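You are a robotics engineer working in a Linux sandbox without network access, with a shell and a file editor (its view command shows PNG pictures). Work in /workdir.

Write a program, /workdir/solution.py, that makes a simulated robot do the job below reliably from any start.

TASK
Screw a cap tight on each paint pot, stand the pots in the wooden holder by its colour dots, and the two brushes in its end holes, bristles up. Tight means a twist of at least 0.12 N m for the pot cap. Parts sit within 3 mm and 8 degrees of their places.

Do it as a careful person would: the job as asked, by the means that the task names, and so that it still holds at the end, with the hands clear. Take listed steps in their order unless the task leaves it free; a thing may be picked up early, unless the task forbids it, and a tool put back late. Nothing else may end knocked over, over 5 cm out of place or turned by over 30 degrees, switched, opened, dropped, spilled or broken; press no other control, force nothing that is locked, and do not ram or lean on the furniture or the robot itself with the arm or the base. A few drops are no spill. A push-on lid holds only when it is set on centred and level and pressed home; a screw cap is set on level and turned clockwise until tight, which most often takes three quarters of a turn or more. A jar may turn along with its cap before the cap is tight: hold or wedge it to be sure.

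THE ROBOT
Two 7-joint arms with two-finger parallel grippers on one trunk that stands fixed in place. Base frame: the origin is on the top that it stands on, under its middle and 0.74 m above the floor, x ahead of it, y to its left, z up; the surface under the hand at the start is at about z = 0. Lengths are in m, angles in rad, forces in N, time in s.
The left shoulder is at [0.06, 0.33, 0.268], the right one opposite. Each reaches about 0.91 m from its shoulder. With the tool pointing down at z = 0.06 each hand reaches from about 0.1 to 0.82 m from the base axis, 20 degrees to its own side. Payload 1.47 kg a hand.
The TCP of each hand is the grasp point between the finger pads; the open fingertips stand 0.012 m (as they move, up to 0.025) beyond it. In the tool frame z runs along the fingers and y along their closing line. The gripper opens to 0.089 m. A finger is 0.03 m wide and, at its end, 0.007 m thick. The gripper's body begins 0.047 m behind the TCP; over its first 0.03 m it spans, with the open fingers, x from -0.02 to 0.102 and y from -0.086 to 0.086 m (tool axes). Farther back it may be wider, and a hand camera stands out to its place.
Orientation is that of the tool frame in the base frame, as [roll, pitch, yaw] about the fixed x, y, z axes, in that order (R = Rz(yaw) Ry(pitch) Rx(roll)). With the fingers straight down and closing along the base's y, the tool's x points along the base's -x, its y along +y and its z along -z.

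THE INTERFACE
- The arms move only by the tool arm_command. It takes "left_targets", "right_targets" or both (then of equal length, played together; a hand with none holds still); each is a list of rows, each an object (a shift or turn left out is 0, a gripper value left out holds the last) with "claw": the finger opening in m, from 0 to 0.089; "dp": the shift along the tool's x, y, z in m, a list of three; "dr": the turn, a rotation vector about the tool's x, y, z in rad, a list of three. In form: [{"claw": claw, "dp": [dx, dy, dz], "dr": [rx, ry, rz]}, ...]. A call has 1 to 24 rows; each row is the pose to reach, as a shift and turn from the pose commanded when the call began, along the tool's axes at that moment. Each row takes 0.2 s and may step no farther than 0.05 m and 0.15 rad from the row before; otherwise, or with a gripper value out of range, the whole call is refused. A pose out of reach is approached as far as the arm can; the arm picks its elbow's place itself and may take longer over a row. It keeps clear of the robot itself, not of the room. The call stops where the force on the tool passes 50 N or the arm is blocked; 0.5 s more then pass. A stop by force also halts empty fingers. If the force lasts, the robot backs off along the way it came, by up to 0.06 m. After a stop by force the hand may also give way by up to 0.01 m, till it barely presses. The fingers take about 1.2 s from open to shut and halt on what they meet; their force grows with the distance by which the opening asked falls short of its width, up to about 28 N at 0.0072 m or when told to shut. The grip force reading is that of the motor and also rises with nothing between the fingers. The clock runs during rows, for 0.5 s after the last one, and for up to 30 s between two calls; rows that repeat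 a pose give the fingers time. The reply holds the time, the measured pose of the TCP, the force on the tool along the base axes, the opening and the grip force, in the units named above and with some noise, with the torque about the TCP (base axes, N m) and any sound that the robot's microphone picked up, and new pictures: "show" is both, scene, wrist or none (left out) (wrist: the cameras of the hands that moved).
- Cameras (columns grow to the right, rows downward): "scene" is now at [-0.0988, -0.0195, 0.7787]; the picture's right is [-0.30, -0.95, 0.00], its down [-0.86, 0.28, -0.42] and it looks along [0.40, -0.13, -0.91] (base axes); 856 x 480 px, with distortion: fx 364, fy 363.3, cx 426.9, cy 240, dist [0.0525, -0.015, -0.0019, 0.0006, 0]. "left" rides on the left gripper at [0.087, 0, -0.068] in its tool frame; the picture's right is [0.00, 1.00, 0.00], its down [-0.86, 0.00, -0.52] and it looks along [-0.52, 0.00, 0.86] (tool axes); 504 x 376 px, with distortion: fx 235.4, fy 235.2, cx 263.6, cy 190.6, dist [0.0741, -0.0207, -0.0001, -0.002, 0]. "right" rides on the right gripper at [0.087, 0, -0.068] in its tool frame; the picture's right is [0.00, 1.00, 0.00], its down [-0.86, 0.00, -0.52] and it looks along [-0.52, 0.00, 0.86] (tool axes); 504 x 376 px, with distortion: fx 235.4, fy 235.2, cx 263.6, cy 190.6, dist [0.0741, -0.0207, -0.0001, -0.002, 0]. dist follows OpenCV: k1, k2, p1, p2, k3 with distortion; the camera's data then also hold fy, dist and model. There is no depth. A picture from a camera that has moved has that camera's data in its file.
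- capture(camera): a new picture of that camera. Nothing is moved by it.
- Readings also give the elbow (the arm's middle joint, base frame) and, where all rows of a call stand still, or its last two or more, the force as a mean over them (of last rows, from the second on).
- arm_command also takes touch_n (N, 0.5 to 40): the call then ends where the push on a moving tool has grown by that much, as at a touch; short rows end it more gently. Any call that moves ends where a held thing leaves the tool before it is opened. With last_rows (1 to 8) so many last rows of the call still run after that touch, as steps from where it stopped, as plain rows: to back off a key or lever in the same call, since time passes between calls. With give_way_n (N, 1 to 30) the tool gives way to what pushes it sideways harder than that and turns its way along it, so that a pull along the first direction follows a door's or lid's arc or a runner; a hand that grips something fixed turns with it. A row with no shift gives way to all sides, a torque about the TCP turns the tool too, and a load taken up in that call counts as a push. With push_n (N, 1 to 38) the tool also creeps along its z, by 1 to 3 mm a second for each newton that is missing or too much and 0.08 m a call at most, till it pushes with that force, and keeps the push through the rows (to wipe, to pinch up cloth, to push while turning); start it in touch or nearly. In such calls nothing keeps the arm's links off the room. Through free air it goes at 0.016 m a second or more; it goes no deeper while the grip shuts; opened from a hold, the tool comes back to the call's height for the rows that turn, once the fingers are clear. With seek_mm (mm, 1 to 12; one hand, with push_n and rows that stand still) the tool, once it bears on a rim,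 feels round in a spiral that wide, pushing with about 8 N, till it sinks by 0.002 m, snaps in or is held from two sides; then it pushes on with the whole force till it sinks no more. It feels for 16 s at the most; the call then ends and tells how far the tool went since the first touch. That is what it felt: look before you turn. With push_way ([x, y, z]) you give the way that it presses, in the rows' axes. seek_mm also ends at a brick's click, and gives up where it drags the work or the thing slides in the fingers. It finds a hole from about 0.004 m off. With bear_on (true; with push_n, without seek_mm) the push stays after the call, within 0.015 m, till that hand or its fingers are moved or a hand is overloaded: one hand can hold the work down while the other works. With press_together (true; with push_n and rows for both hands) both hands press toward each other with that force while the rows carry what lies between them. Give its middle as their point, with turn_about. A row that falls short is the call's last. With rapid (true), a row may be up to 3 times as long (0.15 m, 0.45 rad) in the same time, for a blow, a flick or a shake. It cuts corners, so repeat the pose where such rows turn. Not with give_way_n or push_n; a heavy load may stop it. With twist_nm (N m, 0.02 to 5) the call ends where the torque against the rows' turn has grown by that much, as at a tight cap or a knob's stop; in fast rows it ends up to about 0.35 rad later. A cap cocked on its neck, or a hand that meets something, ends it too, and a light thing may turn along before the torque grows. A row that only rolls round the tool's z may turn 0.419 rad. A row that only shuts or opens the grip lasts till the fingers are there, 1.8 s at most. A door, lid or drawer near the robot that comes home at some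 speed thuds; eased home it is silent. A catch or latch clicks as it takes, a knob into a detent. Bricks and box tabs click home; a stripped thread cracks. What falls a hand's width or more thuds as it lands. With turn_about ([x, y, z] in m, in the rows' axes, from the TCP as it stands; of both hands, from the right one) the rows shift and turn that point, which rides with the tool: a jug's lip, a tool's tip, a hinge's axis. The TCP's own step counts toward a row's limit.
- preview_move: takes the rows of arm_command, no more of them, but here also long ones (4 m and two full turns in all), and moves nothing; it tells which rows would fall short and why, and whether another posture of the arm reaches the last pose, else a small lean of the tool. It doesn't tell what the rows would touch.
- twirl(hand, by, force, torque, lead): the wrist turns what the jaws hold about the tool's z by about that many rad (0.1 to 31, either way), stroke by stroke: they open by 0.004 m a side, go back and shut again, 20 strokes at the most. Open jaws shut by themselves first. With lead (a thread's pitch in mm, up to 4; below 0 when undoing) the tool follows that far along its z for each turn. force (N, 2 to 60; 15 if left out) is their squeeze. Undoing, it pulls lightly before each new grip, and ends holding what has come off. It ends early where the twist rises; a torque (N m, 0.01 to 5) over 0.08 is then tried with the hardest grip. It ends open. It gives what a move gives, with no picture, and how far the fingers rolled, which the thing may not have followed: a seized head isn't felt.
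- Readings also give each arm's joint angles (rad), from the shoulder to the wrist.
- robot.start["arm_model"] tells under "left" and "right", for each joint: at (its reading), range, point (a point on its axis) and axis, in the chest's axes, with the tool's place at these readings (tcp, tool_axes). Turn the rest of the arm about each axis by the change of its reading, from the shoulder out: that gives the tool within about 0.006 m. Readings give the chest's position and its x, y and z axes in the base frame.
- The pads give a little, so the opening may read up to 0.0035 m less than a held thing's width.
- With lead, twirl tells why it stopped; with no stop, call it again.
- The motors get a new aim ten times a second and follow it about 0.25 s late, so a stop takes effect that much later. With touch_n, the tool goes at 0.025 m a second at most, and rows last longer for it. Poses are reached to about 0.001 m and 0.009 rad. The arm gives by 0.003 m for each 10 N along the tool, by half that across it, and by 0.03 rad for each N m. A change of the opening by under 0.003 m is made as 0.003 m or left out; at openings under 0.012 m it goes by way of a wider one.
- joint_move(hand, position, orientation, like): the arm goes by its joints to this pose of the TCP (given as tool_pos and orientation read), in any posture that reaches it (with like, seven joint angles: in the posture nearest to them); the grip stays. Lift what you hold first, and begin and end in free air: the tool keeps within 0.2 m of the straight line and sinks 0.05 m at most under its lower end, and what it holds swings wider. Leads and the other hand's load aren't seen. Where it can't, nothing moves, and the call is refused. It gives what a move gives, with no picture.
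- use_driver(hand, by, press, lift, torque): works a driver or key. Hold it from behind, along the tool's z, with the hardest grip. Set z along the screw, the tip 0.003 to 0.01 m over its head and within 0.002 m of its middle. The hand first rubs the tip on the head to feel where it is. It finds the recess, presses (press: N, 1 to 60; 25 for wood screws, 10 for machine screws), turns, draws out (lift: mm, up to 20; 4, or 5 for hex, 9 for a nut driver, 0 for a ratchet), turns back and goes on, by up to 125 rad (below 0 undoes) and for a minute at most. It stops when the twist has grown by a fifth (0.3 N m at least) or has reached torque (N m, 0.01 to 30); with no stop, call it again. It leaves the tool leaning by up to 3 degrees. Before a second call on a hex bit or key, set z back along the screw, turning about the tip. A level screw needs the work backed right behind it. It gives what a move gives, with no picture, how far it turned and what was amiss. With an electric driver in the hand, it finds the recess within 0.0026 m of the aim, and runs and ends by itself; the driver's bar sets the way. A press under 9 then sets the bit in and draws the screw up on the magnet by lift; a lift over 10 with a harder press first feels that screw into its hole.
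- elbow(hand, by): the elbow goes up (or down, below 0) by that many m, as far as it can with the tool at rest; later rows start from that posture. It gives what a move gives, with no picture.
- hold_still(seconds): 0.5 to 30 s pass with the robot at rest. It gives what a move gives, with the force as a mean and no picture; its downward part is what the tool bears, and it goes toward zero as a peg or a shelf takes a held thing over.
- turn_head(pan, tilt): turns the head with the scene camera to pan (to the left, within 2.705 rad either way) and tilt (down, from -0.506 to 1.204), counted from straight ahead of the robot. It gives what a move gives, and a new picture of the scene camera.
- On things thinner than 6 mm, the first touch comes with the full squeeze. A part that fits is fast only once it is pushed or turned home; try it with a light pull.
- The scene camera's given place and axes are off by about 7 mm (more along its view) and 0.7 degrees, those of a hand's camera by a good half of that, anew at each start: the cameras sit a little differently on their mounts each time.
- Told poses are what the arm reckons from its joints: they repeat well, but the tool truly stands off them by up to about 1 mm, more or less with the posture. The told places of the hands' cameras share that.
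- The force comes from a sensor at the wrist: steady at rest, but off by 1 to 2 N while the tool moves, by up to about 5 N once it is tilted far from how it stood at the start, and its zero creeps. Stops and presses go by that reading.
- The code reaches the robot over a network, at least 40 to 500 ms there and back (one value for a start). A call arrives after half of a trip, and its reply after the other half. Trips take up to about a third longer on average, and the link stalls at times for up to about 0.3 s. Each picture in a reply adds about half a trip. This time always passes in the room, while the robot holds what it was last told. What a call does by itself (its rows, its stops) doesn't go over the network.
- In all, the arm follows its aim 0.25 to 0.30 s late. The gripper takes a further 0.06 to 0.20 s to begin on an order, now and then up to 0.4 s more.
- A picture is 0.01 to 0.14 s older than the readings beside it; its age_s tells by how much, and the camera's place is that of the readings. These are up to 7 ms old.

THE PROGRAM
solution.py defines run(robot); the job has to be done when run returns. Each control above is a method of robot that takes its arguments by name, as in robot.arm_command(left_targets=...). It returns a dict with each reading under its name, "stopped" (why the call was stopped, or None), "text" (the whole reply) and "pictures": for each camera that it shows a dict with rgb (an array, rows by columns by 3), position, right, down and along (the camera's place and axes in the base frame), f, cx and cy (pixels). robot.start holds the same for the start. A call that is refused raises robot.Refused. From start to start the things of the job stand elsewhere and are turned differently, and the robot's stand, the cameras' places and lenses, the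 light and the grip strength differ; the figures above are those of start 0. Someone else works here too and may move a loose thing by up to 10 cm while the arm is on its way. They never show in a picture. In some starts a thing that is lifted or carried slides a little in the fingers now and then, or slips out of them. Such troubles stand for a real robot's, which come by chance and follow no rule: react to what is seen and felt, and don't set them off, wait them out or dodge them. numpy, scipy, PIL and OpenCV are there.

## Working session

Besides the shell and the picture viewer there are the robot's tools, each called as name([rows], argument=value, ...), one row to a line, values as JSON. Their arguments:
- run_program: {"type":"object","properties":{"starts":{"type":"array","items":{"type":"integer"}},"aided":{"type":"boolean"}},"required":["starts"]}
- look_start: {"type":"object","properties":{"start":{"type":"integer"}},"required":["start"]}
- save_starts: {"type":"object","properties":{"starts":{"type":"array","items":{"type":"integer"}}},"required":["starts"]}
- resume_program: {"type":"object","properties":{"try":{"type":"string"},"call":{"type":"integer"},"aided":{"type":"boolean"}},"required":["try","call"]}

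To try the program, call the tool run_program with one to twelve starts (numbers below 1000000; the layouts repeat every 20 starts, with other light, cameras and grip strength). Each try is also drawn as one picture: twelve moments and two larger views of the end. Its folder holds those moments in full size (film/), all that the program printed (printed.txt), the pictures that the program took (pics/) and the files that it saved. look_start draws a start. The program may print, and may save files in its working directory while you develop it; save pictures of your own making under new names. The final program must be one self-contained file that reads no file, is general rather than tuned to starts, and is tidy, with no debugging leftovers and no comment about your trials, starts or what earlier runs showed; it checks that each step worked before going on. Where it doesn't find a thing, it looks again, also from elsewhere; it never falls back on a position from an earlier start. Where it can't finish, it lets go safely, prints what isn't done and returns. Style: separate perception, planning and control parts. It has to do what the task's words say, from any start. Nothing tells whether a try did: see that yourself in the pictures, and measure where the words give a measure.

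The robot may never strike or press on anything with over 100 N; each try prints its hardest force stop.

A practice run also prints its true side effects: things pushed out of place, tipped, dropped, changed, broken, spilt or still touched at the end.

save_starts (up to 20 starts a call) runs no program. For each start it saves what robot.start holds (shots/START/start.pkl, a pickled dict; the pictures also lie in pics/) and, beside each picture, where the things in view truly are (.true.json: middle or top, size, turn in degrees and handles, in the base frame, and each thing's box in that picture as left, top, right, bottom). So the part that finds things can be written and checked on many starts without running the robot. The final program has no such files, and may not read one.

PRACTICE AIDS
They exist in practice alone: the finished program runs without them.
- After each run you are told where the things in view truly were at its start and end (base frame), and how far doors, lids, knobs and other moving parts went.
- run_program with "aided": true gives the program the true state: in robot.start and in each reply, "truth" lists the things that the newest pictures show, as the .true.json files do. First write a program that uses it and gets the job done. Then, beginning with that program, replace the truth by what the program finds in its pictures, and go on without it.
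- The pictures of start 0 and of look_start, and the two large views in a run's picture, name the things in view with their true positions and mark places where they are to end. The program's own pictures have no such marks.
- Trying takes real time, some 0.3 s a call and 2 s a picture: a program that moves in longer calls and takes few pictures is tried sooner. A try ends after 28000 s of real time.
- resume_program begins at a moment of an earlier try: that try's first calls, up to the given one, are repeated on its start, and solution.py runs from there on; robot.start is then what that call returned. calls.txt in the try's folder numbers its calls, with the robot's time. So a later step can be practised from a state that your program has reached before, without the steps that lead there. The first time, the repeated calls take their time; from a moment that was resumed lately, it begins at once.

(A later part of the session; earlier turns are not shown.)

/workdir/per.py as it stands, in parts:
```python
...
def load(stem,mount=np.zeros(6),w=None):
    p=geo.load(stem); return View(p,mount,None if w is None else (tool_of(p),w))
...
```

```bash
cd /workdir && head -c 9000 dump.txt; cat geo.py mont.py; ls runs runs/010_start0 shots/0 shots/0/pics
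```

```text
== start 0 [0.3894, 0.0434, 0.3131] [0.4131, -0.3656, 0.2946] [-0.309, 1.133] [0.0001, -0.0, 0.2679] [0.609, -0.147, 0.099, 1.955, 0.014, 1.332, -2.438] [-0.977, -0.578, 0.688, 2.243, 0.361, 1.379, 2.697]
   chubby brush [0.308, -0.36, 0.025] [0.012, 0.012, 0.142] -90.0 90 [0.017, 0.032] 
   chubby brush [0.308, 0.11, 0.025] [0.012, 0.012, 0.142] -90.0 90 [0.017, 0.032] 
   paint holder [0.307, -0.125, 0.021] [0.33, 0.068, 0.024] -90.0 0 [0.009, 0.033] 
   paint pot [0.389, -0.009, 0.031] [0.032, 0.032, 0.044] -54.0 0 [0.009, 0.053] 
   paint pot [0.395, -0.312, 0.031] [0.032, 0.032, 0.044] 163.0 0 [0.009, 0.053] 
   paint pot [0.406, 0.054, 0.031] [0.032, 0.032, 0.044] 86.0 0 [0.009, 0.053] 
   paint pot [0.409, -0.228, 0.031] [0.032, 0.032, 0.044] -103.0 0 [0.009, 0.053] 
   paint pot [0.409, -0.159, 0.031] [0.032, 0.032, 0.044] -90.0 0 [0.009, 0.053] 
   paint pot [0.409, -0.091, 0.031] [0.032, 0.032, 0.044] -80.0 0 [0.009, 0.053] 
   paints leaflet [0.571, -0.125, 0.142] [0.42, 0.193, 0.265] -90.0 0 [0.009, 0.274] 
   pot cap [0.1, 0.038, 0.007] [0.034, 0.034, 0.013] -102.0 0 [0.0, 0.013] 
   pot cap [0.156, -0.115, 0.016] [0.034, 0.034, 0.013] -64.0 0 [0.009, 0.022] 
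   pot cap [0.159, -0.193, 0.016] [0.034, 0.034, 0.013] 94.0 0 [0.009, 0.022] 
   pot cap [0.179, -0.282, 0.016] [0.034, 0.034, 0.013] 6.0 0 [0.009, 0.022] 
   pot cap [0.214, -0.023, 0.016] [0.034, 0.034, 0.013] 130.0 0 [0.009, 0.022] 
   pot cap [0.239, -0.24, 0.016] [0.034, 0.034, 0.013] 5.0 0 [0.009, 0.022] 
== start 1 [0.3735, 0.1174, 0.3366] [0.3841, -0.2581, 0.3009] [0.023, 1.075] [0.0, -0.0002, 0.268] [1.063, -0.365, -0.38, 2.063, -0.136, 1.424, -2.416] [1.279, -0.778, -0.754, 2.272, -0.504, 1.499, -2.416]
   chubby brush [0.358, -0.31, 0.025] [0.012, 0.012, 0.142] -90.0 90 [0.017, 0.032] 
   chubby brush [0.358, 0.16, 0.025] [0.012, 0.012, 0.142] -90.0 90 [0.017, 0.032] 
   paint holder [0.357, -0.075, 0.021] [0.33, 0.068, 0.024] -90.0 0 [0.009, 0.033] 
   paint pot [0.425, -0.186, 0.031] [0.032, 0.032, 0.044] 108.0 0 [0.009, 0.053] 
   paint pot [0.438, 0.041, 0.031] [0.032, 0.032, 0.044] -74.0 0 [0.009, 0.053] 
   paint pot [0.459, -0.246, 0.031] [0.032, 0.032, 0.044] -97.0 0 [0.009, 0.053] 
   paint pot [0.459, -0.109, 0.031] [0.032, 0.032, 0.044] -90.0 0 [0.009, 0.053] 
   paint pot [0.459, 0.096, 0.031] [0.032, 0.032, 0.044] -86.0 0 [0.009, 0.053] 
   paint pot [0.473, -0.056, 0.031] [0.032, 0.032, 0.044] -125.0 0 [0.009, 0.053] 
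   paints project board [0.462, -0.075, 0.013] [0.56, 0.53, 0.026] -90.0 0 [0.0, 0.026] 
   pot cap [0.193, 0.132, 0.014] [0.034, 0.034, 0.013] -142.0 30 [-0.003, 0.032] 
   pot cap [0.205, -0.127, 0.016] [0.034, 0.034, 0.013] 169.0 0 [0.009, 0.022] 
   pot cap [0.206, -0.27, 0.016] [0.034, 0.034, 0.013] 15.0 0 [0.009, 0.022] 
   pot cap [0.219, -0.042, 0.016] [0.034, 0.034, 0.013] -93.0 0 [0.009, 0.022] 
   pot cap [0.253, 0.01, 0.016] [0.034, 0.034, 0.013] 84.0 0 [0.009, 0.022] 
   pot cap [0.273, -0.111, 0.016] [0.034, 0.034, 0.013] -141.0 0 [0.009, 0.022] 
== start 2 [0.4024, 0.2292, 0.273] [0.3775, -0.1016, 0.3259] [0.035, 1.045] [0.0, 0.0001, 0.2682] [0.641, -0.429, -0.3, 2.307, -0.131, 1.25, -2.733] [0.857, -0.304, -0.197, 2.063, -0.061, 1.379, -2.464]
   chubby brush [0.358, -0.26, 0.025] [0.012, 0.012, 0.142] -90.0 90 [0.017, 0.032] 
   chubby brush [0.358, 0.21, 0.025] [0.012, 0.012, 0.142] -90.0 90 [0.017, 0.032] 
   paint holder [0.357, -0.025, 0.021] [0.33, 0.068, 0.024] -90.0 0 [0.009, 0.033] 
   paint pot [0.427, -0.19, 0.031] [0.032, 0.032, 0.044] 155.0 0 [0.009, 0.053] 
   paint pot [0.459, -0.128, 0.031] [0.032, 0.032, 0.044] -103.0 0 [0.009, 0.053] 
   paint pot [0.459, 0.078, 0.031] [0.032, 0.032, 0.044] -74.0 0 [0.009, 0.053] 
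   paint pot [0.459, 0.146, 0.031] [0.032, 0.032, 0.044] -86.0 0 [0.009, 0.053] 
   paint pot [0.485, 0.018, 0.031] [0.032, 0.032, 0.044] 61.0 0 [0.009, 0.053] 
   paint pot [0.488, -0.05, 0.031] [0.032, 0.032, 0.044] 130.0 0 [0.009, 0.053] 
   paints leaflet [0.621, -0.025, 0.142] [0.42, 0.193, 0.265] -90.0 0 [0.009, 0.274] 
   pot cap [0.216, 0.144, 0.016] [0.034, 0.034, 0.013] -179.0 0 [0.009, 0.022] 
   pot cap [0.231, 0.077, 0.016] [0.034, 0.034, 0.013] 106.0 0 [0.009, 0.022] 
   pot cap [0.241, -0.125, 0.016] [0.034, 0.034, 0.013] 16.0 0 [0.009, 0.022] 
   pot cap [0.282, -0.209, 0.016] [0.034, 0.034, 0.013] -153.0 0 [0.009, 0.022] 
   pot cap [0.289, -0.003, 0.016] [0.034, 0.034, 0.013] -80.0 0 [0.009, 0.022] 
   pot cap [0.291, -0.068, 0.016] [0.034, 0.034, 0.013] -174.0 0 [0.009, 0.022] 
== start 3 [0.3961, 0.2398, 0.3139] [0.4198, -0.1948, 0.2614] [-0.267, 1.138] [-0.0, 0.0, 0.2681] [0.625, -0.468, -0.29, 2.22, -0.131, 1.375, -2.749] [1.407, -0.525, -0.881, 2.239, -0.415, 1.279, -2.417]
   chubby brush [0.308, -0.26, 0.025] [0.012, 0.012, 0.142] -90.0 90 [0.017, 0.032] 
   chubby brush [0.308, 0.21, 0.025] [0.012, 0.012, 0.142] -90.0 90 [0.017, 0.032] 
   paint pot [0.382, -0.19, 0.031] [0.032, 0.032, 0.044] 17.0 0 [0.009, 0.053] 
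   paint pot [0.409, -0.127, 0.031] [0.032, 0.032, 0.044] -103.0 0 [0.009, 0.053] 
   paint pot [0.409, -0.059, 0.031] [0.032, 0.032, 0.044] -90.0 0 [0.009, 0.053] 
   paint pot [0.409, 0.009, 0.031] [0.032, 0.032, 0.044] -80.0 0 [0.009, 0.053] 
   paint pot [0.41, 0.162, 0.031] [0.032, 0.032, 0.044] 25.0 0 [0.009, 0.053] 
   paint pot [0.414, 0.092, 0.031] [0.032, 0.032, 0.044] -101.0 0 [0.009, 0.053] 
   paints leaflet [0.571, -0.025, 0.142] [0.42, 0.193, 0.265] -90.0 0 [0.009, 0.274] 
   paints project board [0.412, -0.025, 0.013] [0.56, 0.53, 0.026] -90.0 0 [0.0, 0.026] 
   pot cap [0.133, 0.019, 0.011] [0.034, 0.034, 0.013] -33.0 18 [-0.002, 0.025] 
   pot cap [0.137, 0.168, 0.012] [0.034, 0.034, 0.013] -175.0 21 [0.0, 0.025] 
   pot cap [0.167, -0.079, 0.016] [0.034, 0.034, 0.013] -115.0 0 [0.009, 0.022] 
   pot cap [0.204, 0.009, 0.016] [0.034, 0.034, 0.013] 170.0 0 [0.009, 0.022] 
   pot cap [0.206, -0.195, 0.016] [0.034, 0.034, 0.013] -70.0 0 [0.009, 0.022] 
   pot cap [0.23, -0.051, 0.016] [0.034, 0.034, 0.013] -138.0 0 [0.009, 0.022] 
== start 4 [0.3442, 0.1867, 0.3323] [0.4329, -0.1634, 0.2766] [0.159, 1.115] [-0.0, -0.0002, 0.268] [0.916, -0.585, -0.328, 2.239, -0.18, 1.464, -2.482] [1.445, -0.393, -0.887, 2.133, -0.314, 1.279, -2.45]
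   chubby brush [0.358, -0.26, 0.025] [0.012, 0.012, 0.142] -90.0 90 [0.017, 0.032] 
   chubby brush [0.358, 0.21, 0.025] [0.012, 0.012, 0.142] -90.0 90 [0.017, 0.032] 
   paint holder [0.357, -0.025, 0.021] [0.33, 0.068, 0.024] -90.0 0 [0.009, 0.033] 
   paint pot [0.422, 0.091, 0.031] [0.032, 0.032, 0.044] 99.0 0 [0.009, 0.053] 
   paint pot [0.431, 0.011, 0.031] [0.032, 0.032, 0.044] -45.0 0 [0.009, 0.053] 
   paint pot [0.433, -0.129, 0.031] [0.032, 0.032, 0.044] 10.0 0 [0.009, 0.053] 
   paint pot [0.438, -0.055, 0.031] [0.032, 0.032, 0.044] -177.0 0 [0.009, 0.053] 
   paint pot [0.448, 0.143, 0.031] [0.032, 0.032, 0.044] 170.0 0 [0.009, 0.053] 
   paint pot [0.478, -0.242, 0.031] [0.032, 0.032, 0.044] 81.0 0 [0.009, 0.053] 
   paints leaflet [0.621, -0.025, 0.142] [0.42, 0.193, 0.265] -90.0 0 [0.009, 0.274] 
   pot cap [0.188, -0.053, 0.013] [0.034, 0.034, 0.013] -140.0 22 [-0.003, 0.028] 
   pot cap [0.191, -0.161, 0.013] [0.034, 0.034, 0.013] 33.0 26 [-0.003, 0.03] 
   pot cap [0.193, 0.189, 0.014] [0.034, 0.034, 0.013] 149.0 30 [-0.003, 0.032] 
   pot cap [0.231, -0.223, 0.016] [0.034, 0.034, 0.013] -24.0 0 [0.009, 0.022] 
   pot cap [0.233, 0.079, 0.016] [0.034, 0.034, 0.013] -116.0 0 [0.009, 0.022] 
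   pot cap [0.254, 0.009, 0.016] [0.034, 0.034, 0.013] 170.0 0 [0.009, 0.022] 
== start 5 [0.4352, 0.2493, 0.2624] [0.4274, -0.1754, 0.2544] [0.091, 1.054] [-0.0001, 0.0, 0.2682] [1.337, -0.572, -0.929, 2.231, -0.468, 1.311, -2.517] [1.44, -0.438, -0.906, 2.213, -0.361, 1.234, -2.435]
   chubby brush [0.358, -0.26, 0.025] [0.012, 0.012, 0.142] -90.0 90 [0.017, 0.032] 
   chubby brush [0.358, 0.21, 0.025] [0.012, 0.012, 0.142] -90.0 90 [0.017, 0.032] 
   paint holder [0.357, -0.025, 0.021] [0.33, 0.068, 0.024] -90.0 0 [0.009, 0.033] 
   paint pot [0.433, -0.19, 0.031] [0.032, 0.032, 0.044] -18.0 0 [0.009, 0.053] 
   paint pot [0.459, -0.127, 0.031] [0.032, 0.032, 0.044] -103.0 0 [0.009, 0.053] 
   paint pot [0.459, -0.059, 0.031] [0.032, 0.032, 0.044] -90.0 0 [0.009, 0.053] 
   paint pot [0.459, 0.009, 0.031] [0.032, 0.032, 0.044] -80.0 0 [0.009, 0.053] 
   paint pot [0.459, 0.146, 0.031] [0.032, 0.032, 0.044] -86.0 0 [0.009, 0.053] 
   paint pot [0.471, 0.088, 0.031] [0.032, 0.032, 0.044] -57.0 0 [0.009, 0.053] 
   paints leaflet [0.621, -0.025, 0.142] [0.42, 0.193, 0.265] -90.0 0 [0.009, 0.274] 
   pot cap [0.203, 0.089, 0.016] [0.034, 0.034, 0.013] 122.0 0 [0.009, 0.022] 
   pot cap [0.237, -0.134, 0.016] [0.034, 0.034, 0.013] -169.0 0 [0.009, 0.022] 
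   pot cap [0.255, 0.193, 0.016] [0.034, 0.034, 0.013] -85.0 0 [0.009, 0.022] 
   pot cap [0.256, -0.195, 0.016] [0.034, 0.034, 0.013] -70.0 0 [0.009, 0.022] 
   pot cap [0.257, -0.059, 0.016] [0.034, 0.034, 0.013] -150.0 0 [0.009, 0.022] 
   pimport numpy as np,cv2,json
def K(p): return np.array([[p['f'],0,p['cx']],[0,p['fy'],p['cy']],[0,0,1]])
def ray(p,u,v):
    x,y=cv2.undistortPoints(np.array([[[u,v]]],float),K(p),np.array(p['dist'],float))[0,0]
    return np.array(p['position']),x*np.array(p['right'])+y*np.array(p['down'])+np.array(p['along'])
def onz(p,u,v,z):
    o,r=ray(p,u,v); return o+r*(z-o[2])/r[2]
def proj(p,X):
    X=np.asarray(X,float); R=np.array([p['right'],p['down'],p['along']]); c=(X-p['position'])@R.T
    x,y=c[...,0]/c[...,2],c[...,1]/c[...,2]; k1,k2,p1,p2,k3=p['dist']; r2=x*x+y*y; g=1+k1*r2+k2*r2*r2
    return np.stack([p['f']*(x*g+2*p1*x*y+p2*(r2+2*x*x))+p['cx'],p['fy']*(y*g+p1*(r2+2*y*y)+2*p2*x*y)+p['cy']],-1)
def ortho(p,z,x0,x1,y0,y1,res):
    xs=np.arange(x1,x0,-res);ys=np.arange(y1,y0,-res)
    X=np.stack([*np.meshgrid(xs,ys,indexing='ij'),np.full((len(xs),len(ys)),z)],-1)
    uv=proj(p,X).astype(np.float32)
    return cv2.remap(p['rgb'],uv[...,0],uv[...,1],cv2.INTER_CUBIC)
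def load(f):
    p=json.load(open(f+'.json')); p['rgb']=cv2.imread(f+'.png')[...,::-1].copy(); return p
import sys,cv2,numpy as np,os
def mont(files,out,cols=3,scale=1.0,crop=None):
    ims=[]
    for f in files:
        im=cv2.imread(f) if isinstance(f,str) else f
        if crop: im=im[crop[1]:crop[3],crop[0]:crop[2]]
        im=cv2.resize(im,None,fx=scale,fy=scale,interpolation=cv2.INTER_CUBIC if scale>1 else cv2.INTER_AREA)
        if isinstance(f,str): cv2.putText(im,os.path.basename(f)[:-4],(3,14),0,0.5,(0,255,255),1)
        ims.append(im)
    h=max(i.shape[0] for i in ims);w=max(i.shape[1] for i in ims)
    ims=[cv2.copyMakeBorder(i,0,h-i.shape[0],0,w-i.shape[1],0) for i in ims]
    while len(ims)%cols: ims.append(np.zeros_like(ims[0]))
    cv2.imwrite(out,np.vstack([np.hstack(ims[i:i+cols]) for i in range(0,len(ims),cols)]))
if __name__=='__main__':
    mont(sys.argv[4:],sys.argv[1],int(sys.argv[2]),float(sys.argv[3]))
runs:
002_start1
003_start0
004_start9
005_start9
006_start9
007_start9
008_start9
009_start9
010_start0
010_start2

runs/010_start0:
calls.txt
film
film.png
pics
printed.txt
solution.py

shots/0:
pics
start.pkl

shots/0/pics:
000_left.json
000_left.png
000_left.true.json
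000_right.json
000_right.png
000_right.true.json
000_scene.json
000_scene.png
000_scene.true.json
```

View /workdir/runs/010_start0/pics/004_scene.png

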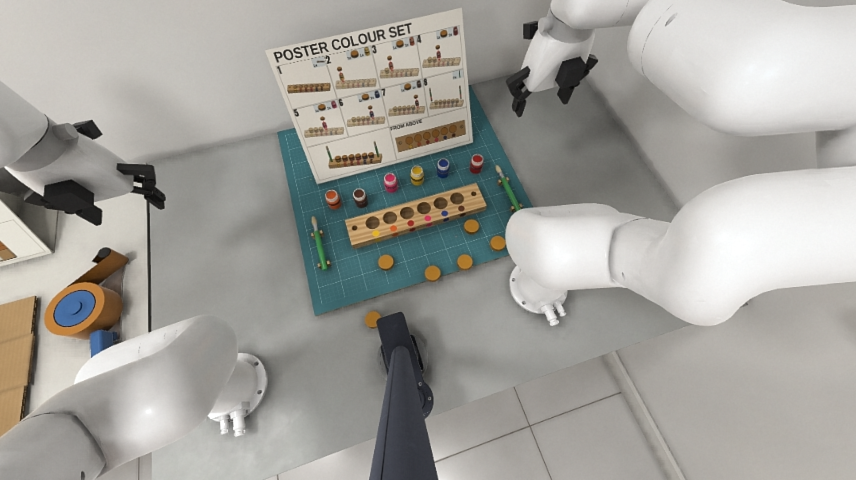

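View /workdir/start0/pics/000_scene.png

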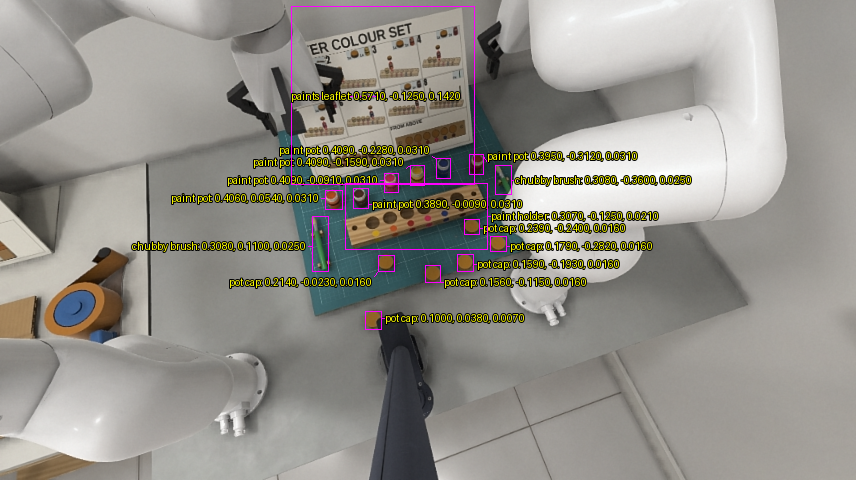

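```bash
cd /workdir && python3 -c "
import pickle,numpy as np
T=pickle.load(open('truth20.pkl','rb'))
print(type(T))
for k in (T if isinstance(T,dict) else range(len(T))):
    t=T[k]
    h=[x for x in t if 'holder' in x['name']]
    print(k,'H',h[0]['centre'][:2] if h else None,' caps',[(x['centre'][0],x['centre'][1],x['tilt']) for x in t if 'cap' in x['name']], 'n pots',len([x for x in t if x['name']=='paint pot']), 'maxx',max(x['centre'][0] for x in t if x['name']=='paint pot'))
print(T[0][0])
s=pickle.load(open('shots/0/start.pkl','rb'))
print(s.keys()); print(s['arm_model']); print(s['text'])
"; cat runs/010_start0/printed.txt | head -80
```

```text
<class 'dict'>
0 H [0.307, -0.125]  caps [(0.1, 0.038, 0), (0.214, -0.023, 0), (0.156, -0.115, 0), (0.159, -0.193, 0), (0.239, -0.24, 0), (0.179, -0.282, 0)] n pots 6 maxx 0.409
1 H [0.357, -0.075]  caps [(0.193, 0.132, 30), (0.253, 0.01, 0), (0.219, -0.042, 0), (0.273, -0.111, 0), (0.205, -0.127, 0), (0.206, -0.27, 0)] n pots 6 maxx 0.473
2 H [0.357, -0.025]  caps [(0.216, 0.144, 0), (0.231, 0.077, 0), (0.289, -0.003, 0), (0.291, -0.068, 0), (0.241, -0.125, 0), (0.282, -0.209, 0)] n pots 6 maxx 0.488
3 H None  caps [(0.137, 0.168, 21), (0.133, 0.019, 18), (0.204, 0.009, 0), (0.23, -0.051, 0), (0.167, -0.079, 0), (0.206, -0.195, 0)] n pots 6 maxx 0.414
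4 H [0.357, -0.025]  caps [(0.193, 0.189, 30), (0.233, 0.079, 0), (0.254, 0.009, 0), (0.188, -0.053, 22), (0.191, -0.161, 26), (0.231, -0.223, 0)] n pots 6 maxx 0.478
5 H [0.357, -0.025]  caps [(0.255, 0.193, 0), (0.203, 0.089, 0), (0.282, 0.056, 0), (0.257, -0.059, 0), (0.237, -0.134, 0), (0.256, -0.195, 0)] n pots 6 maxx 0.471
6 H [0.357, -0.025]  caps [(0.154, 0.212, 0), (0.264, 0.077, 0), (0.287, 0.008, 0), (0.257, -0.059, 0), (0.188, -0.106, 22), (0.241, -0.185, 0)] n pots 6 maxx 0.483
7 H [0.307, -0.125]  caps [(0.15, 0.031, 0), (0.181, -0.04, 0), (0.239, -0.094, 0), (0.138, -0.211, 21), (0.201, -0.232, 0), (0.137, -0.27, 21)] n pots 6 maxx 0.409
8 H [0.307, 0.025]  caps [(0.182, 0.207, 0), (0.142, 0.128, 27), (0.239, 0.08, 0), (0.238, -0.017, 0), (0.221, -0.129, 0), (0.149, -0.158, 0)] n pots 6 maxx 0.44
9 H [0.357, -0.075]  caps [(0.24, 0.132, 0), (0.287, 0.045, 0), (0.216, -0.001, 0), (0.257, -0.109, 0), (0.265, -0.177, 0), (0.221, -0.243, 0)] n pots 6 maxx 0.481
10 H [0.357, -0.025]  caps [(0.285, 0.142, 0), (0.264, 0.077, 0), (0.192, 0.052, 29), (0.192, -0.056, 29), (0.188, -0.168, 22), (0.243, -0.201, 0)] n pots 6 maxx 0.487
11 H [0.357, -0.075]  caps [(0.203, 0.12, 0), (0.217, 0.039, 0), (0.192, -0.035, 29), (0.201, -0.112, 0), (0.19, -0.211, 25), (0.189, -0.279, 24)] n pots 6 maxx 0.459
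12 H [0.357, -0.125]  caps [(0.14, 0.061, 0), (0.24, -0.006, 0), (0.235, -0.103, 0), (0.22, -0.165, 0), (0.188, -0.254, 21), (0.254, -0.343, 0)] n pots 6 maxx 0.491
13 H [0.357, -0.025]  caps [(0.204, 0.162, 0), (0.214, 0.085, 0), (0.278, 0.04, 0), (0.199, -0.048, 0), (0.265, -0.127, 0), (0.203, -0.147, 0)] n pots 6 maxx 0.468
14 H None  caps [(0.28, 0.143, 0), (0.243, 0.071, 0), (0.215, 0.01, 0), (0.232, -0.068, 0), (0.265, -0.127, 0), (0.201, -0.155, 0)] n pots 6 maxx 0.479
15 H [0.357, -0.025]  caps [(0.227, 0.179, 0), (0.193, 0.097, 31), (0.286, 0.046, 0), (0.231, -0.044, 0), (0.188, -0.105, 22), (0.219, -0.234, 0)] n pots 6 maxx 0.488
16 H None  caps [(0.205, 0.178, 0), (0.214, 0.077, 0), (0.15, 0.021, 0), (0.234, -0.064, 0), (0.215, -0.127, 0), (0.184, -0.229, 0)] n pots 6 maxx 0.438
17 H None  caps [(0.142, 0.104, 28), (0.152, 0.045, 0), (0.21, 0.026, 0), (0.135, -0.042, 19), (0.142, -0.126, 27), (0.179, -0.196, 0)] n pots 6 maxx 0.439
18 H [0.307, -0.075]  caps [(0.157, 0.117, 0), (0.148, -0.003, 0), (0.204, -0.041, 0), (0.207, -0.109, 0), (0.176, -0.185, 0), (0.206, -0.245, 0)] n pots 6 maxx 0.445
19 H None  caps [(0.109, 0.13, 0), (0.162, 0.024, 0), (0.134, -0.061, 18), (0.23, -0.108, 0), (0.141, -0.167, 26), (0.156, -0.262, 0)] n pots 6 maxx 0.424
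{'name': 'paint pot', 'centre': [0.409, -0.159, 0.031], 'size': [0.032, 0.032, 0.044], 'yaw': -90.0, 'tilt': 0, 'foot_top_z': [0.009, 0.053], 'box': [107, 117, 144, 146]}
dict_keys(['stopped', 'text', 'time', 'left_tool_pos', 'left_orientation', 'left_wrist_force', 'left_moment', 'left_grip_width', 'left_finger_force', 'left_joint angles', 'left_elbow', 'right_tool_pos', 'right_orientation', 'right_wrist_force', 'right_moment', 'right_grip_width', 'right_finger_force', 'right_joint angles', 'right_elbow', 'chest position', 'chest axes', 'head pan, tilt', 'pictures', 'arm_model'])
{'left': {'at': [0.60895, -0.14661, 0.09983, 1.95494, 0.01431, 1.33221, -2.43753], 'range': [[-3.05433, 3.05433], [-2.02458, 2.05949], [-3.05433, 3.05433], [-0.05236, 3.15905], [-3.05433, 3.05433], [-1.65806, 3.10669], [-3.05433, 3.05433]], 'point': [[0.06, 0.33, 0.0], [0.06, 0.33, 0.0], [0.0249, 0.3545, 0.2899], [0.0643, 0.3206, 0.2975], [0.3311, 0.0924, 0.292], [0.3311, 0.0924, 0.292], [0.3891, 0.0432, 0.195]], 'axis': [[0.0, 0.0, -1.0], [0.572, 0.8203, 0.0], [0.1198, -0.0836, -0.9893], [0.6501, 0.7598, 0.0146], [-0.7406, 0.6291, 0.236], [0.6475, 0.762, 0.0006], [-0.0007, -0.0003, 1.0]], 'slides': [False, False, False, False, False, False, False], 'tcp': [0.3892, 0.0433, 0.0452], 'tool_axes': [[-1.0, 0.0003, -0.0007], [0.0003, 1.0, 0.0003], [0.0007, 0.0003, -1.0]]}, 'right': {'at': [-0.97669, -0.57823, 0.68818, 2.24275, 0.36146, 1.37898, 2.69636], 'range': [[-3.05433, 3.05433], [-2.02458, 2.05949], [-3.05433, 3.05433], [-0.05236, 3.15905], [-3.05433, 3.05433], [-1.65806, 3.10669], [-3.05433, 3.05433]], 'point': [[0.06, -0.33, 0.0], [0.06, -0.33, 0.0], [-0.0296, -0.1973, 0.2454], [0.017, -0.2068, 0.2676], [0.3447, -0.333, 0.2734], [0.3447, -0.333, 0.2734], [0.4132, -0.3657, 0.1764]], 'axis': [[0.0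, 0.0, 1.0], [0.8287, 0.5597, 0.0], [-0.3059, 0.4529, 0.8374], [0.3424, 0.8731, -0.3471], [0.8857, -0.4232, -0.1908], [0.4312, 0.9023, 0.0001], [-0.0001, 0.0001, -1.0]], 'slides': [False, False, False, False, False, False, False], 'tcp': [0.4132, -0.3657, 0.0266], 'tool_axes': [[-1.0, 0.0006, 0.0001], [0.0006, 1.0, 0.0001], [-0.0001, 0.0001, -1.0]]}}
time: 0.0
left_tool_pos: [0.3894, 0.0434, 0.3131]
left_orientation: [-3.142, 0.0, -3.141]
left_wrist_force: [0.0, 0.0, 0.0]
left_moment: [0.0, 0.0, 0.0]
left_grip_width: 0.0888
left_finger_force: 0.0
left_joint angles: [0.609, -0.147, 0.099, 1.955, 0.014, 1.332, -2.438]
left_elbow: [0.0641, 0.3209, 0.566]
right_tool_pos: [0.4131, -0.3656, 0.2946]
right_orientation: [-3.141, 0.0, -3.142]
right_wrist_force: [0.0, 0.0, 0.0]
right_moment: [0.0, 0.0, 0.0]
right_grip_width: 0.0888
right_finger_force: 0.0
right_joint angles: [-0.977, -0.578, 0.688, 2.243, 0.361, 1.379, 2.697]
right_elbow: [0.0169, -0.207, 0.536]
chest position: [0.0001, -0.0, 0.2679]
chest axes: [[1.0, 0.0, 0.0], [0.0, 1.0, 0.0], [0.0, 0.0, 1.0]]
head pan, tilt: [-0.309, 1.133]
jmove l t3.5 [0.3503 0.36   0.2498] e [ 0.3  0.  -0.2] [-2. -0.  4.] F [0.5, -0.1, 0.2] M [0.01, 0.07, -0.01] w 0.0888 0.1 q [-0.07 -0.64 -0.03  2.54 -0.02  1.24 -0.08]
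   TEXT []
jmove r t7.6 [ 0.3497 -0.4004  0.2499] e [-0.3 -0.4 -0.1] [ 2. -4.  3.] F [-0.1, 0.1, 0.2] M [-0.02, -0.01, 0.0] w 0.0888 0.1 q [-0.24 -0.62 -0.    2.53  0.    1.23 -0.24]
   TEXT []
      r t10.2 [ 0.2696 -0.1196  0.1597] e [-0.4  0.4 -0.3] [-1.  1. -2.] F [0.0, 0.1, 0.1] M [-0.01, 0.0, 0.0] w 0.0888 0.1 q [-0.04 -0.72  0.79  2.7   0.56  1.08  0.92]
      r t12.0 [0.2496 0.0007 0.16  ] e [-0.4  0.7  0. ] [-4.  2.  2.] F [-0.1, 0.0, 0.0] M [0.0, -0.01, 0.0] w 0.0888 0.1 q [-0.02 -0.39  1.03  2.45  0.41  0.95  0.72]
      r t13.3 [0.2497 0.06   0.2206] e [-0.3  0.   0.6] [ 0. -2. -0.] F [0.0, 0.1, 0.2] M [0.0, 0.0, 0.0] w 0.0888 0.1 q [-0.06 -0.26  1.11  2.18  0.26  1.09  0.61]
      r t16.1 [ 0.4094 -0.1593  0.1296] e [ 0.4 -0.3 -0.4] [5. 5. 0.] F [0.0, 0.0, 0.1] M [-0.01, 0.01, -0.01] w 0.0499 0.1 q [-0.04 -0.13  0.49  2.48  0.1   0.79 -1.2 ]
      paint pot [0.409, -0.159, 0.031] -90.0 0 [0.009, 0.053]
      r t17.0 [ 0.409  -0.1588  0.1299] e [ 0.   0.2 -0.1] [ 4.  4. -2.] F [-0.2, 0.1, 0.1] M [0.0, -0.03, 0.0] w 0.0499 0.0 q [-0.04 -0.14  0.49  2.48  0.1   0.79 -1.19]
      r t18.2 [ 0.4091 -0.1587  0.057 ] e [0.1 0.3 0. ] [ 0.  1. -2.] F [-0.2, 0.0, 0.2] M [0.0, -0.02, 0.0] w 0.0499 0.2 q [-0.04  0.07  0.49  2.54 -0.06  0.54 -1.07]
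grip  r t19.7 [ 0.4091 -0.1588  0.0567] e [ 0.1  0.2 -0.3] [-0. -2. -2.] F [-0.1, -0.1, 0.3] M [0.01, -0.03, 0.0] w 0.0319 27.4 q [-0.04  0.07  0.49  2.54 -0.06  0.54 -1.07]
      r t20.7 [ 0.4091 -0.1585  0.1254] e [0.1 0.5 0.4] [-0. -2. -2.] F [0.0, 0.2, 0.0] M [-0.03, 0.0, 0.0] w 0.0319 27.5 q [-0.03 -0.13  0.49  2.49  0.09  0.77 -1.18]
      r t22.0 [ 0.3133 -0.146   0.1249] e [-0.7  0.  -0.1] [-0. -2. -2.] F [-0.1, -0.2, -0.5] M [0.03, -0.02, 0.0] w 0.0319 28.0 q [ 0.09 -0.44  0.56  2.73  0.31  0.82 -1.18]
      r t22.9 [ 0.3136 -0.1461  0.0846] e [-0.4 -0.1 -0.4] [ 0.  1. -2.] F [-0.4, 0.1, -0.4] M [-0.02, -0.04, 0.0] w 0.0319 28.2 q [ 0.08 -0.31  0.6   2.78  0.29  0.65 -1.15]
      paint pot [0.313, -0.147, 0.059] -90.0 0 [0.037, 0.081]
ins   r t25.1 [ 0.3141 -0.1456  0.0626] e [0. 0. 0.] [0. 0. 0.] F [0.1, 0.0, 0.7] M [0.0, -0.03, 0.01] w 0.0319 28.4 q [ 0.05 -0.22  0.62  2.79  0.25  0.55 -1.12]
   TEXT ["right joints allow a turn about the tool's z of: [4.712, -2.094]", "stopped in row 7 (right hand): the force on the tool changed by as much as was asked; the commanded pose now lies on the row's line, as far along as the tool got"]
      paint pot [0.314, -0.146, 0.037] -90.0 0 [0.015, 0.059]
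      paint holder [0.307, -0.125, 0.021] -90.0 0 [0.009, 0.033]
grip  r t26.4 [ 0.3141 -0.1457  0.0625] e [ 0.  -0.1 -0.1] [0. 0. 0.] F [-0.2, 0.1, 0.3] M [-0.01, -0.03, 0.01] w 0.0496 0.1 q [ 0.05 -0.22  0.62  2.79  0.25  0.54 -1.12]
      r t27.5 [ 0.314  -0.1461  0.1252] e [ 0.  -0.1  0.2] [ 2. -2. -0.] F [-0.1, 0.2, 0.1] M [-0.04, 0.0, 0.01] w 0.0496 0.0 q [ 0.11 -0.44  0.54  2.73  0.3   0.81 -1.18]
      paint pot [0.314, -0.146, 0.037] -90.0 0 [0.015, 0.059]
      r t29.0 [ 0.4096 -0.0916  0.1299] e [ 0.6 -0.6 -0.1] [ 0.  1. -2.] F [0.0, 0.0, 0.3] M [0.01, 0.0, 0.0] w 0.0496 0.1 q [-0.02 -0.02  0.61  2.36  0.01  0.79 -0.98]
      paint pot [0.409, -0.091, 0.031] -80.0 0 [0.009, 0.053]
      r t29.9 [ 0.4091 -0.0919  0.1297] e [ 0.1 -0.9 -0.3] [-0. -2. -2.] F [-0.2, 0.0, 0.0] M [0.0, -0.02, 0.0] w 0.0496 0.0 q [-0.02 -0.02  0.61  2.37  0.01  0.79 -0.98]
      r t31.1 [ 0.4089 -0.0915  0.0568] e [-0.1 -0.5 -0.2] [ 0.  1. -2.] F [-0.1, 0.1, 0.5] M [-0.02, -0.01, 0.01] w 0.0496 0.0 q [ 0.01  0.18  0.58  2.42 -0.18  0.58 -0.84]
grip  r t32.6 [ 0.4088 -0.0913  0.0566] e [-0.2 -0.3 -0.4] [-0. -2. -2.] F [-0.2, -0.4, 0.4] M [0.02, -0.02, 0.0] w 0.0316 27.8 q [ 0.01  0.18  0.58  2.42 -0.18  0.58 -0.83]
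      r t33.6 [ 0.4082 -0.0908  0.1255] e [-0.8  0.2  0.5] [-0. -2. -2.] F [-0.2, 0.3, -0.1] M [-0.04, -0.03, 0.0] w 0.0316 28.1 q [-0.02 -0.01  0.62  2.37  0.01  0.78 -0.97]
      r t35.1 [ 0.3157 -0.1046  0.1251] e [-0.3 -0.6  0.1] [-0. -2. -2.] F [0.1, 0.2, -0.1] M [-0.03, 0.02, 0.0] w 0.0316 27.1 q [ 0.08 -0.34  0.65  2.64  0.29  0.8  -1.07]
      r t36.0 [ 0.3151 -0.1043  0.0849] e [-0.9 -0.3 -0.1] [-0. -2. -2.] F [-0.3, 0.1, -0.4] M [-0.01, -0.02, 0.0] w 0.0316 27.5 q [ 0.05 -0.22  0.7   2.69  0.23  0.63 -1.02]
      paint pot [0.315, -0.104, 0.059] -80.0 0 [0.037, 0.08]
ins   r t37.3 [ 0.3153 -0.1042  0.0785] e [0. 0. 0.] [0. 0. 0.] F [-0.2, -0.1, -0.3] M [0.02, -0.03, 0.0] w 0.0316 28.0 q [ 0.05 -0.19  0.7   2.69  0.22  0.61 -1.  ]
   TEXT ["right joints allow a turn about the tool's z of: [4.712, -2.094]", "stopped in row 4 (right hand): the force on the tool changed by as much as was asked; the commanded pose now lies on the row's line, as far along as the tool got"]
      paint pot [0.315, -0.104, 0.052] -80.0 0 [0.031, 0.074]
      paint holder [0.307, -0.125, 0.021] -90.0 0 [0.009, 0.033]
seek  r t55.8 [ 0.316  -0.1034  0.0628] e [  0.7   0.8 -15.7] [-2. -2. 17.] F [-0.7, -0.7, 5.9] M [-0.08, 0.01, 0.0] w 0.0316 27.8 q [ 0.05 -0.12  0.7   2.7   0.15  0.54 -0.97]
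   TEXT ["right joints allow a turn about the tool's z of: [4.712, -2.094]", 'the right tool went since the first touch: [-0.0002, 0.0005, -0.0001]']
      paint pot [0.316, -0.103, 0.037] -79.0 0 [0.015, 0.059]
      paint holder [0.309, -0.124, 0.021] -90.0 0 [0.009, 0.033]
grip  r t57.5 [ 0.316  -0.1035  0.0628] e [ 0.  -0.1  0. ] [2. 1. 2.] F [-0.1, -0.3, 0.1] M [0.04, 0.0, 0.0] w 0.0496 0.1 q [ 0.05 -0.12  0.7   2.7   0.15  0.54 -0.98]
      r t58.6 [ 0.3149 -0.1035  0.1234] e [-1.1  0.5 -1.6] [  4.  -2. -16.] F [0.1, 0.1, 0.1] M [-0.01, 0.01, 0.0] w 0.0496 0.0 q [ 0.11 -0.33  0.63  2.65  0.27  0.78 -1.05]
      paint pot [0.316, -0.103, 0.037] -79.0 0 [0.015, 0.059]
      r t61.7 [ 0.3452 -0.3314  0.157 ] e [-4.8 -1.4 -3. ] [  4.   5. -16.] F [0.1, -0.2, 0.0] M [0.02, 0.01, -0.01] w 0.0496 0.1 q [-0.43 -0.61  0.42  2.76  0.29  0.98 -0.23]
pre   r t63.2 [ 0.3319 -0.3607  0.1009] e [-5.1 -0.7 -3.4] [  3.  -0. -21.] F [-0.3, -0.5, 0.0] M [0.07, -0.03, -0.03] w 0.0343 0.1 q [-0.57 -0.1   0.48  2.52  0.02  1.15 -0.1 ]
      chubby brush [0.308, -0.36, 0.025] -90.0 90 [0.017, 0.032]
down  r t64.7 [ 0.3017 -0.3605  0.038 ] e [-5.7 -0.5 -2.9] [  3.   6. -20.] F [0.3, -0.5, 0.4] M [0.07, 0.02, -0.03] w 0.0343 0.0 q [-0.57  0.    0.47  2.66 -0.04  0.92 -0.05]
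grip  r t66.2 [ 0.3019 -0.36    0.0383] e [-5.5  0.  -2.6] [  3.   4. -19.] F [0.7, -0.6, 1.0] M [0.02, 0.01, -0.02] w 0.0115 27.8 q [-0.57 -0.    0.47  2.66 -0.04  0.92 -0.05]
      chubby brush [0.308, -0.36, 0.025] -91.0 90 [0.018, 0.032]
lift  r t67.5 [ 0.302  -0.3598  0.1484] e [-5.4  0.2 -2.5] [  3.   4. -19.] F [0.0, -0.8, 0.3] M [0.13, -0.01, -0.05] w 0.0115 28.2 q [-0.59 -0.32  0.48  2.55  0.09  1.32 -0.19]
      chubby brush [0.308, -0.36, 0.135] -91.0 90 [0.128, 0.142]
turn  r t72.4 [ 0.3124 -0.2886  0.1447] e [-4.4  0.  -2.7] [  1.   2. -16.] F [-0.2, -0.7, 0.2] M [-0.01, -0.03, -0.05] w 0.0115 27.6 q [ 0.52 -0.02 -1.08  2.59  0.75  1.52 -2.72]
      chubby brush [0.31, -0.275, 0.15] 23.0 0 [0.079, 0.221]
over  r t73.5 [ 0.313  -0.2889  0.1045] e [-3.8 -0.3 -2.9] [  1.   2. -18.] F [0.0, -0.6, 0.4] M [-0.04, -0.02, -0.02] w 0.0115 27.8 q [ 0.48  0.24 -1.02  2.57  0.89  1.57 -2.92]
      chubby brush [0.311, -0.276, 0.11] 23.0 0 [0.039, 0.181]
ins   r t74.9 [ 0.3126 -0.2886  0.0982] e [0. 0. 0.] [0. 0. 0.] F [-0.3, -0.7, 1.0] M [-0.02, -0.02, -0.05] w 0.0115 28.3 q [ 0.47  0.27 -1.    2.57  0.9   1.57 -2.94]
   TEXT ["right joints allow a turn about the tool's z of: [6.283, -0.175]", "stopped in row 4 (right hand): the force on the tool changed by as much as was asked; the commanded pose now lies on the row's line, as far along as the tool got"]
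      chubby brush [0.31, -0.275, 0.104] 23.0 0 [0.033, 0.175]
      paint holder [0.309, -0.124, 0.021] -90.0 0 [0.009, 0.033]
seek  r t84.1 [ 0.3167 -0.2889  0.08  ] e [  4.1  -0.3 -18.2] [25.  2.  1.] F [0.0, -0.7, 0.7] M [-0.03, -0.02, -0.03] w 0.0115 28.1 q [ 0.39  0.39 -0.91  2.53  0.96  1.62 -3.02]
   TEXT ["right joints allow a turn about the tool's z of: [6.283, 0.0]", 'the right tool went since the first touch: [0.0038, -0.0001, -0.0182]', 'stopped in row 2 (right hand): it sank and bears again, or is held from two sides; the commanded pose is now the measured one']
      chubby brush [0.314, -0.276, 0.086] 23.0 1 [0.015, 0.157]
      paint holder [0.308, -0.127, 0.021] -91.0 0 [0.009, 0.033]
grip  r t85.6 [ 0.3166 -0.2889  0.0799] e [-0.1  0.  -0.1] [ 0. -1. -2.] F [-0.2, -0.8, 0.5] M [-0.02, -0.02, -0.05] w 0.0396 0.1 q [ 0.39  0.39 -0.91  2.53  0.96  1.62 -3.02]
      chubby brush [0.314, -0.274, 0.086] 23.0 0 [0.015, 0.157]
back  r t86.7 [ 0.3273 -0.352   0.11  ] e [-0.4 -0.6  0.4] [-2. -1. -2.] F [0.0, -0.5, 0.5] M [-0.04, -0.02, -0.03] w 0.0396 0.0 q [ 0.25  0.42 -0.95  2.37  0.83  1.75 -3.01]
      chubby brush [0.314, -0.273, 0.086] 23.0 1 [0.015, 0.157]
pre   l t89.5 [0.3373 0.109  0.1043] e [ 0.3 -1.  -0. ] [-1.  4.  1.] F [-0.4, 0.3, 0.1] M [-0.03, -0.04, 0.03] w 0.0348 0.0 q [0.2  0.11 0.35 2.29 0.21 1.14 0.43]
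      chubby brush [0.308, 0.11, 0.025] -90.0 90 [0.017, 0.032]
down  l t91.0 [0.3081 0.1096 0.0409] e [ 0.7 -0.4  0. ] [-1.  5.  1.] F [-0.2, 0.4, 0.2] M [-0.05, -0.03, 0.04] w 0.0348 0.0 q [0.22 0.19 0.36 2.42 0.22 0.92 0.43]
grip  l t92.6 [0.3081 0.1097 0.0409] e [ 0.7 -0.3  0. ] [-1.  4.  1.] F [-0.3, 0.5, 0.1] M [-0.06, -0.04, 0.04] w 0.0115 27.8 q [0.22 0.19 0.36 2.42 0.22 0.92 0.43]
      chubby brush [0.308, 0.11, 0.025] -90.0 90 [0.017, 0.032]
lift  l t93.9 [0.3079 0.1095 0.1516] e [ 0.5 -0.5  0.7] [-1.  2.  1.] F [0.0, -0.1, -0.1] M [0.0, -0.01, 0.0] w 0.0115 28.0 q [ 0.21 -0.07  0.36  2.33  0.27  1.26  0.43]
      chubby brush [0.308, 0.109, 0.135] -90.0 90 [0.128, 0.143]
turn  l t98.6 [0.3206 0.0382 0.1476] e [ 0.8 -0.4  0.2] [2. 2. 2.] F [-1.5, 0.2, 0.7] M [0.11, -0.09, 0.2] w 0.0115 27.8 q [ 1.82 -0.95 -1.49  2.8   0.6   0.31 -2.01]
      chubby brush [0.318, 0.022, 0.148] -175.0 0 [0.077, 0.219]
over  l t99.8 [0.3209 0.0387 0.1076] e [1.1 0.1 0.2] [-0.  2.  2.] F [-1.3, 0.2, 0.7] M [0.1, -0.09, 0.17] w 0.0115 27.8 q [ 1.94 -1.02 -1.67  2.78  0.57  0.23 -2.12]
      chubby brush [0.318, 0.023, 0.108] -174.0 0 [0.037, 0.179]
ins   l t101.2 [0.3205 0.0382 0.1018] e [0. 0. 0.] [0. 0. 0.] F [-1.3, 0.1, 0.5] M [0.07, -0.08, 0.15] w 0.0115 27.8 q [ 1.95 -1.03 -1.69  2.78  0.56  0.22 -2.13]
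   TEXT ["left joints allow a turn about the tool's z of: [2.269, -5.76]", "stopped in row 3 (left hand): the force on the tool changed by as much as was asked; the commanded pose now lies on the row's line, as far along as the tool got"]
```

```bash
cd /workdir && python3 mont.py view/m1.png 3 1.0 runs/010_start0/pics/005_right.png runs/010_start0/pics/006_right.png runs/010_start0/pics/007_right.png runs/010_start0/pics/009_right.png runs/010_start0/pics/014_right.png runs/010_start0/pics/039_right.png; ls runs/010_start0/pics | tr '\n' ' '; ls runs/009_start9/pics | tr '\n' ' '
```

```text
000_left.json 000_left.png 000_right.json 000_right.png 000_scene.json 000_scene.png 004_scene.json 004_scene.png 005_right.json 005_right.png 006_right.json 006_right.png 007_right.json 007_right.png 009_right.json 009_right.png 014_right.json 014_right.png 016_right.json 016_right.png 017_right.json 017_right.png 020_right.json 020_right.png 021_right.json 021_right.png 026_right.json 026_right.png 028_right.json 028_right.png 029_right.json 029_right.png 031_right.json 031_right.png 034_right.json 034_right.png 037_right.json 037_right.png 039_right.json 039_right.png 040_right.json 040_right.png 042_right.json 042_right.png 042_scene.json 042_scene.png 043_right.json 043_right.png 044_right.json 044_right.png 045_right.json 045_right.png 047_right.json 047_right.png 048_right.json 048_right.png 048_scene.json 048_scene.png 049_left.json 049_left.png 051_left.json 051_left.png 053_left.json 053_left.png 054_left.json 054_left.png 054_scene.json 054_scene.png 055_left.json 055_left.png 056_left.json 056_left.png 057_left.json 057_left.png 059_left.json 059_left.png 060_left.json 060_left.png 060_scene.json 060_scene.png 063_left.json 063_left.png 063_scene.json 063_scene.png 067_right.json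 067_right.png 068_right.json 068_right.png 068_scene.json 068_scene.png 069_left.json 069_left.png 070_left.json 070_left.png 070_scene.json 070_scene.png 071_right.json 071_right.png 072_right.json 072_right.png 073_right.json 073_right.png 074_right.json 074_right.png 075_right.json 075_right.png 077_right.json 077_right.png 078_right.json 078_right.png 079_right.json 079_right.png 080_right.json 080_right.png 081_right.json 081_right.png 
```

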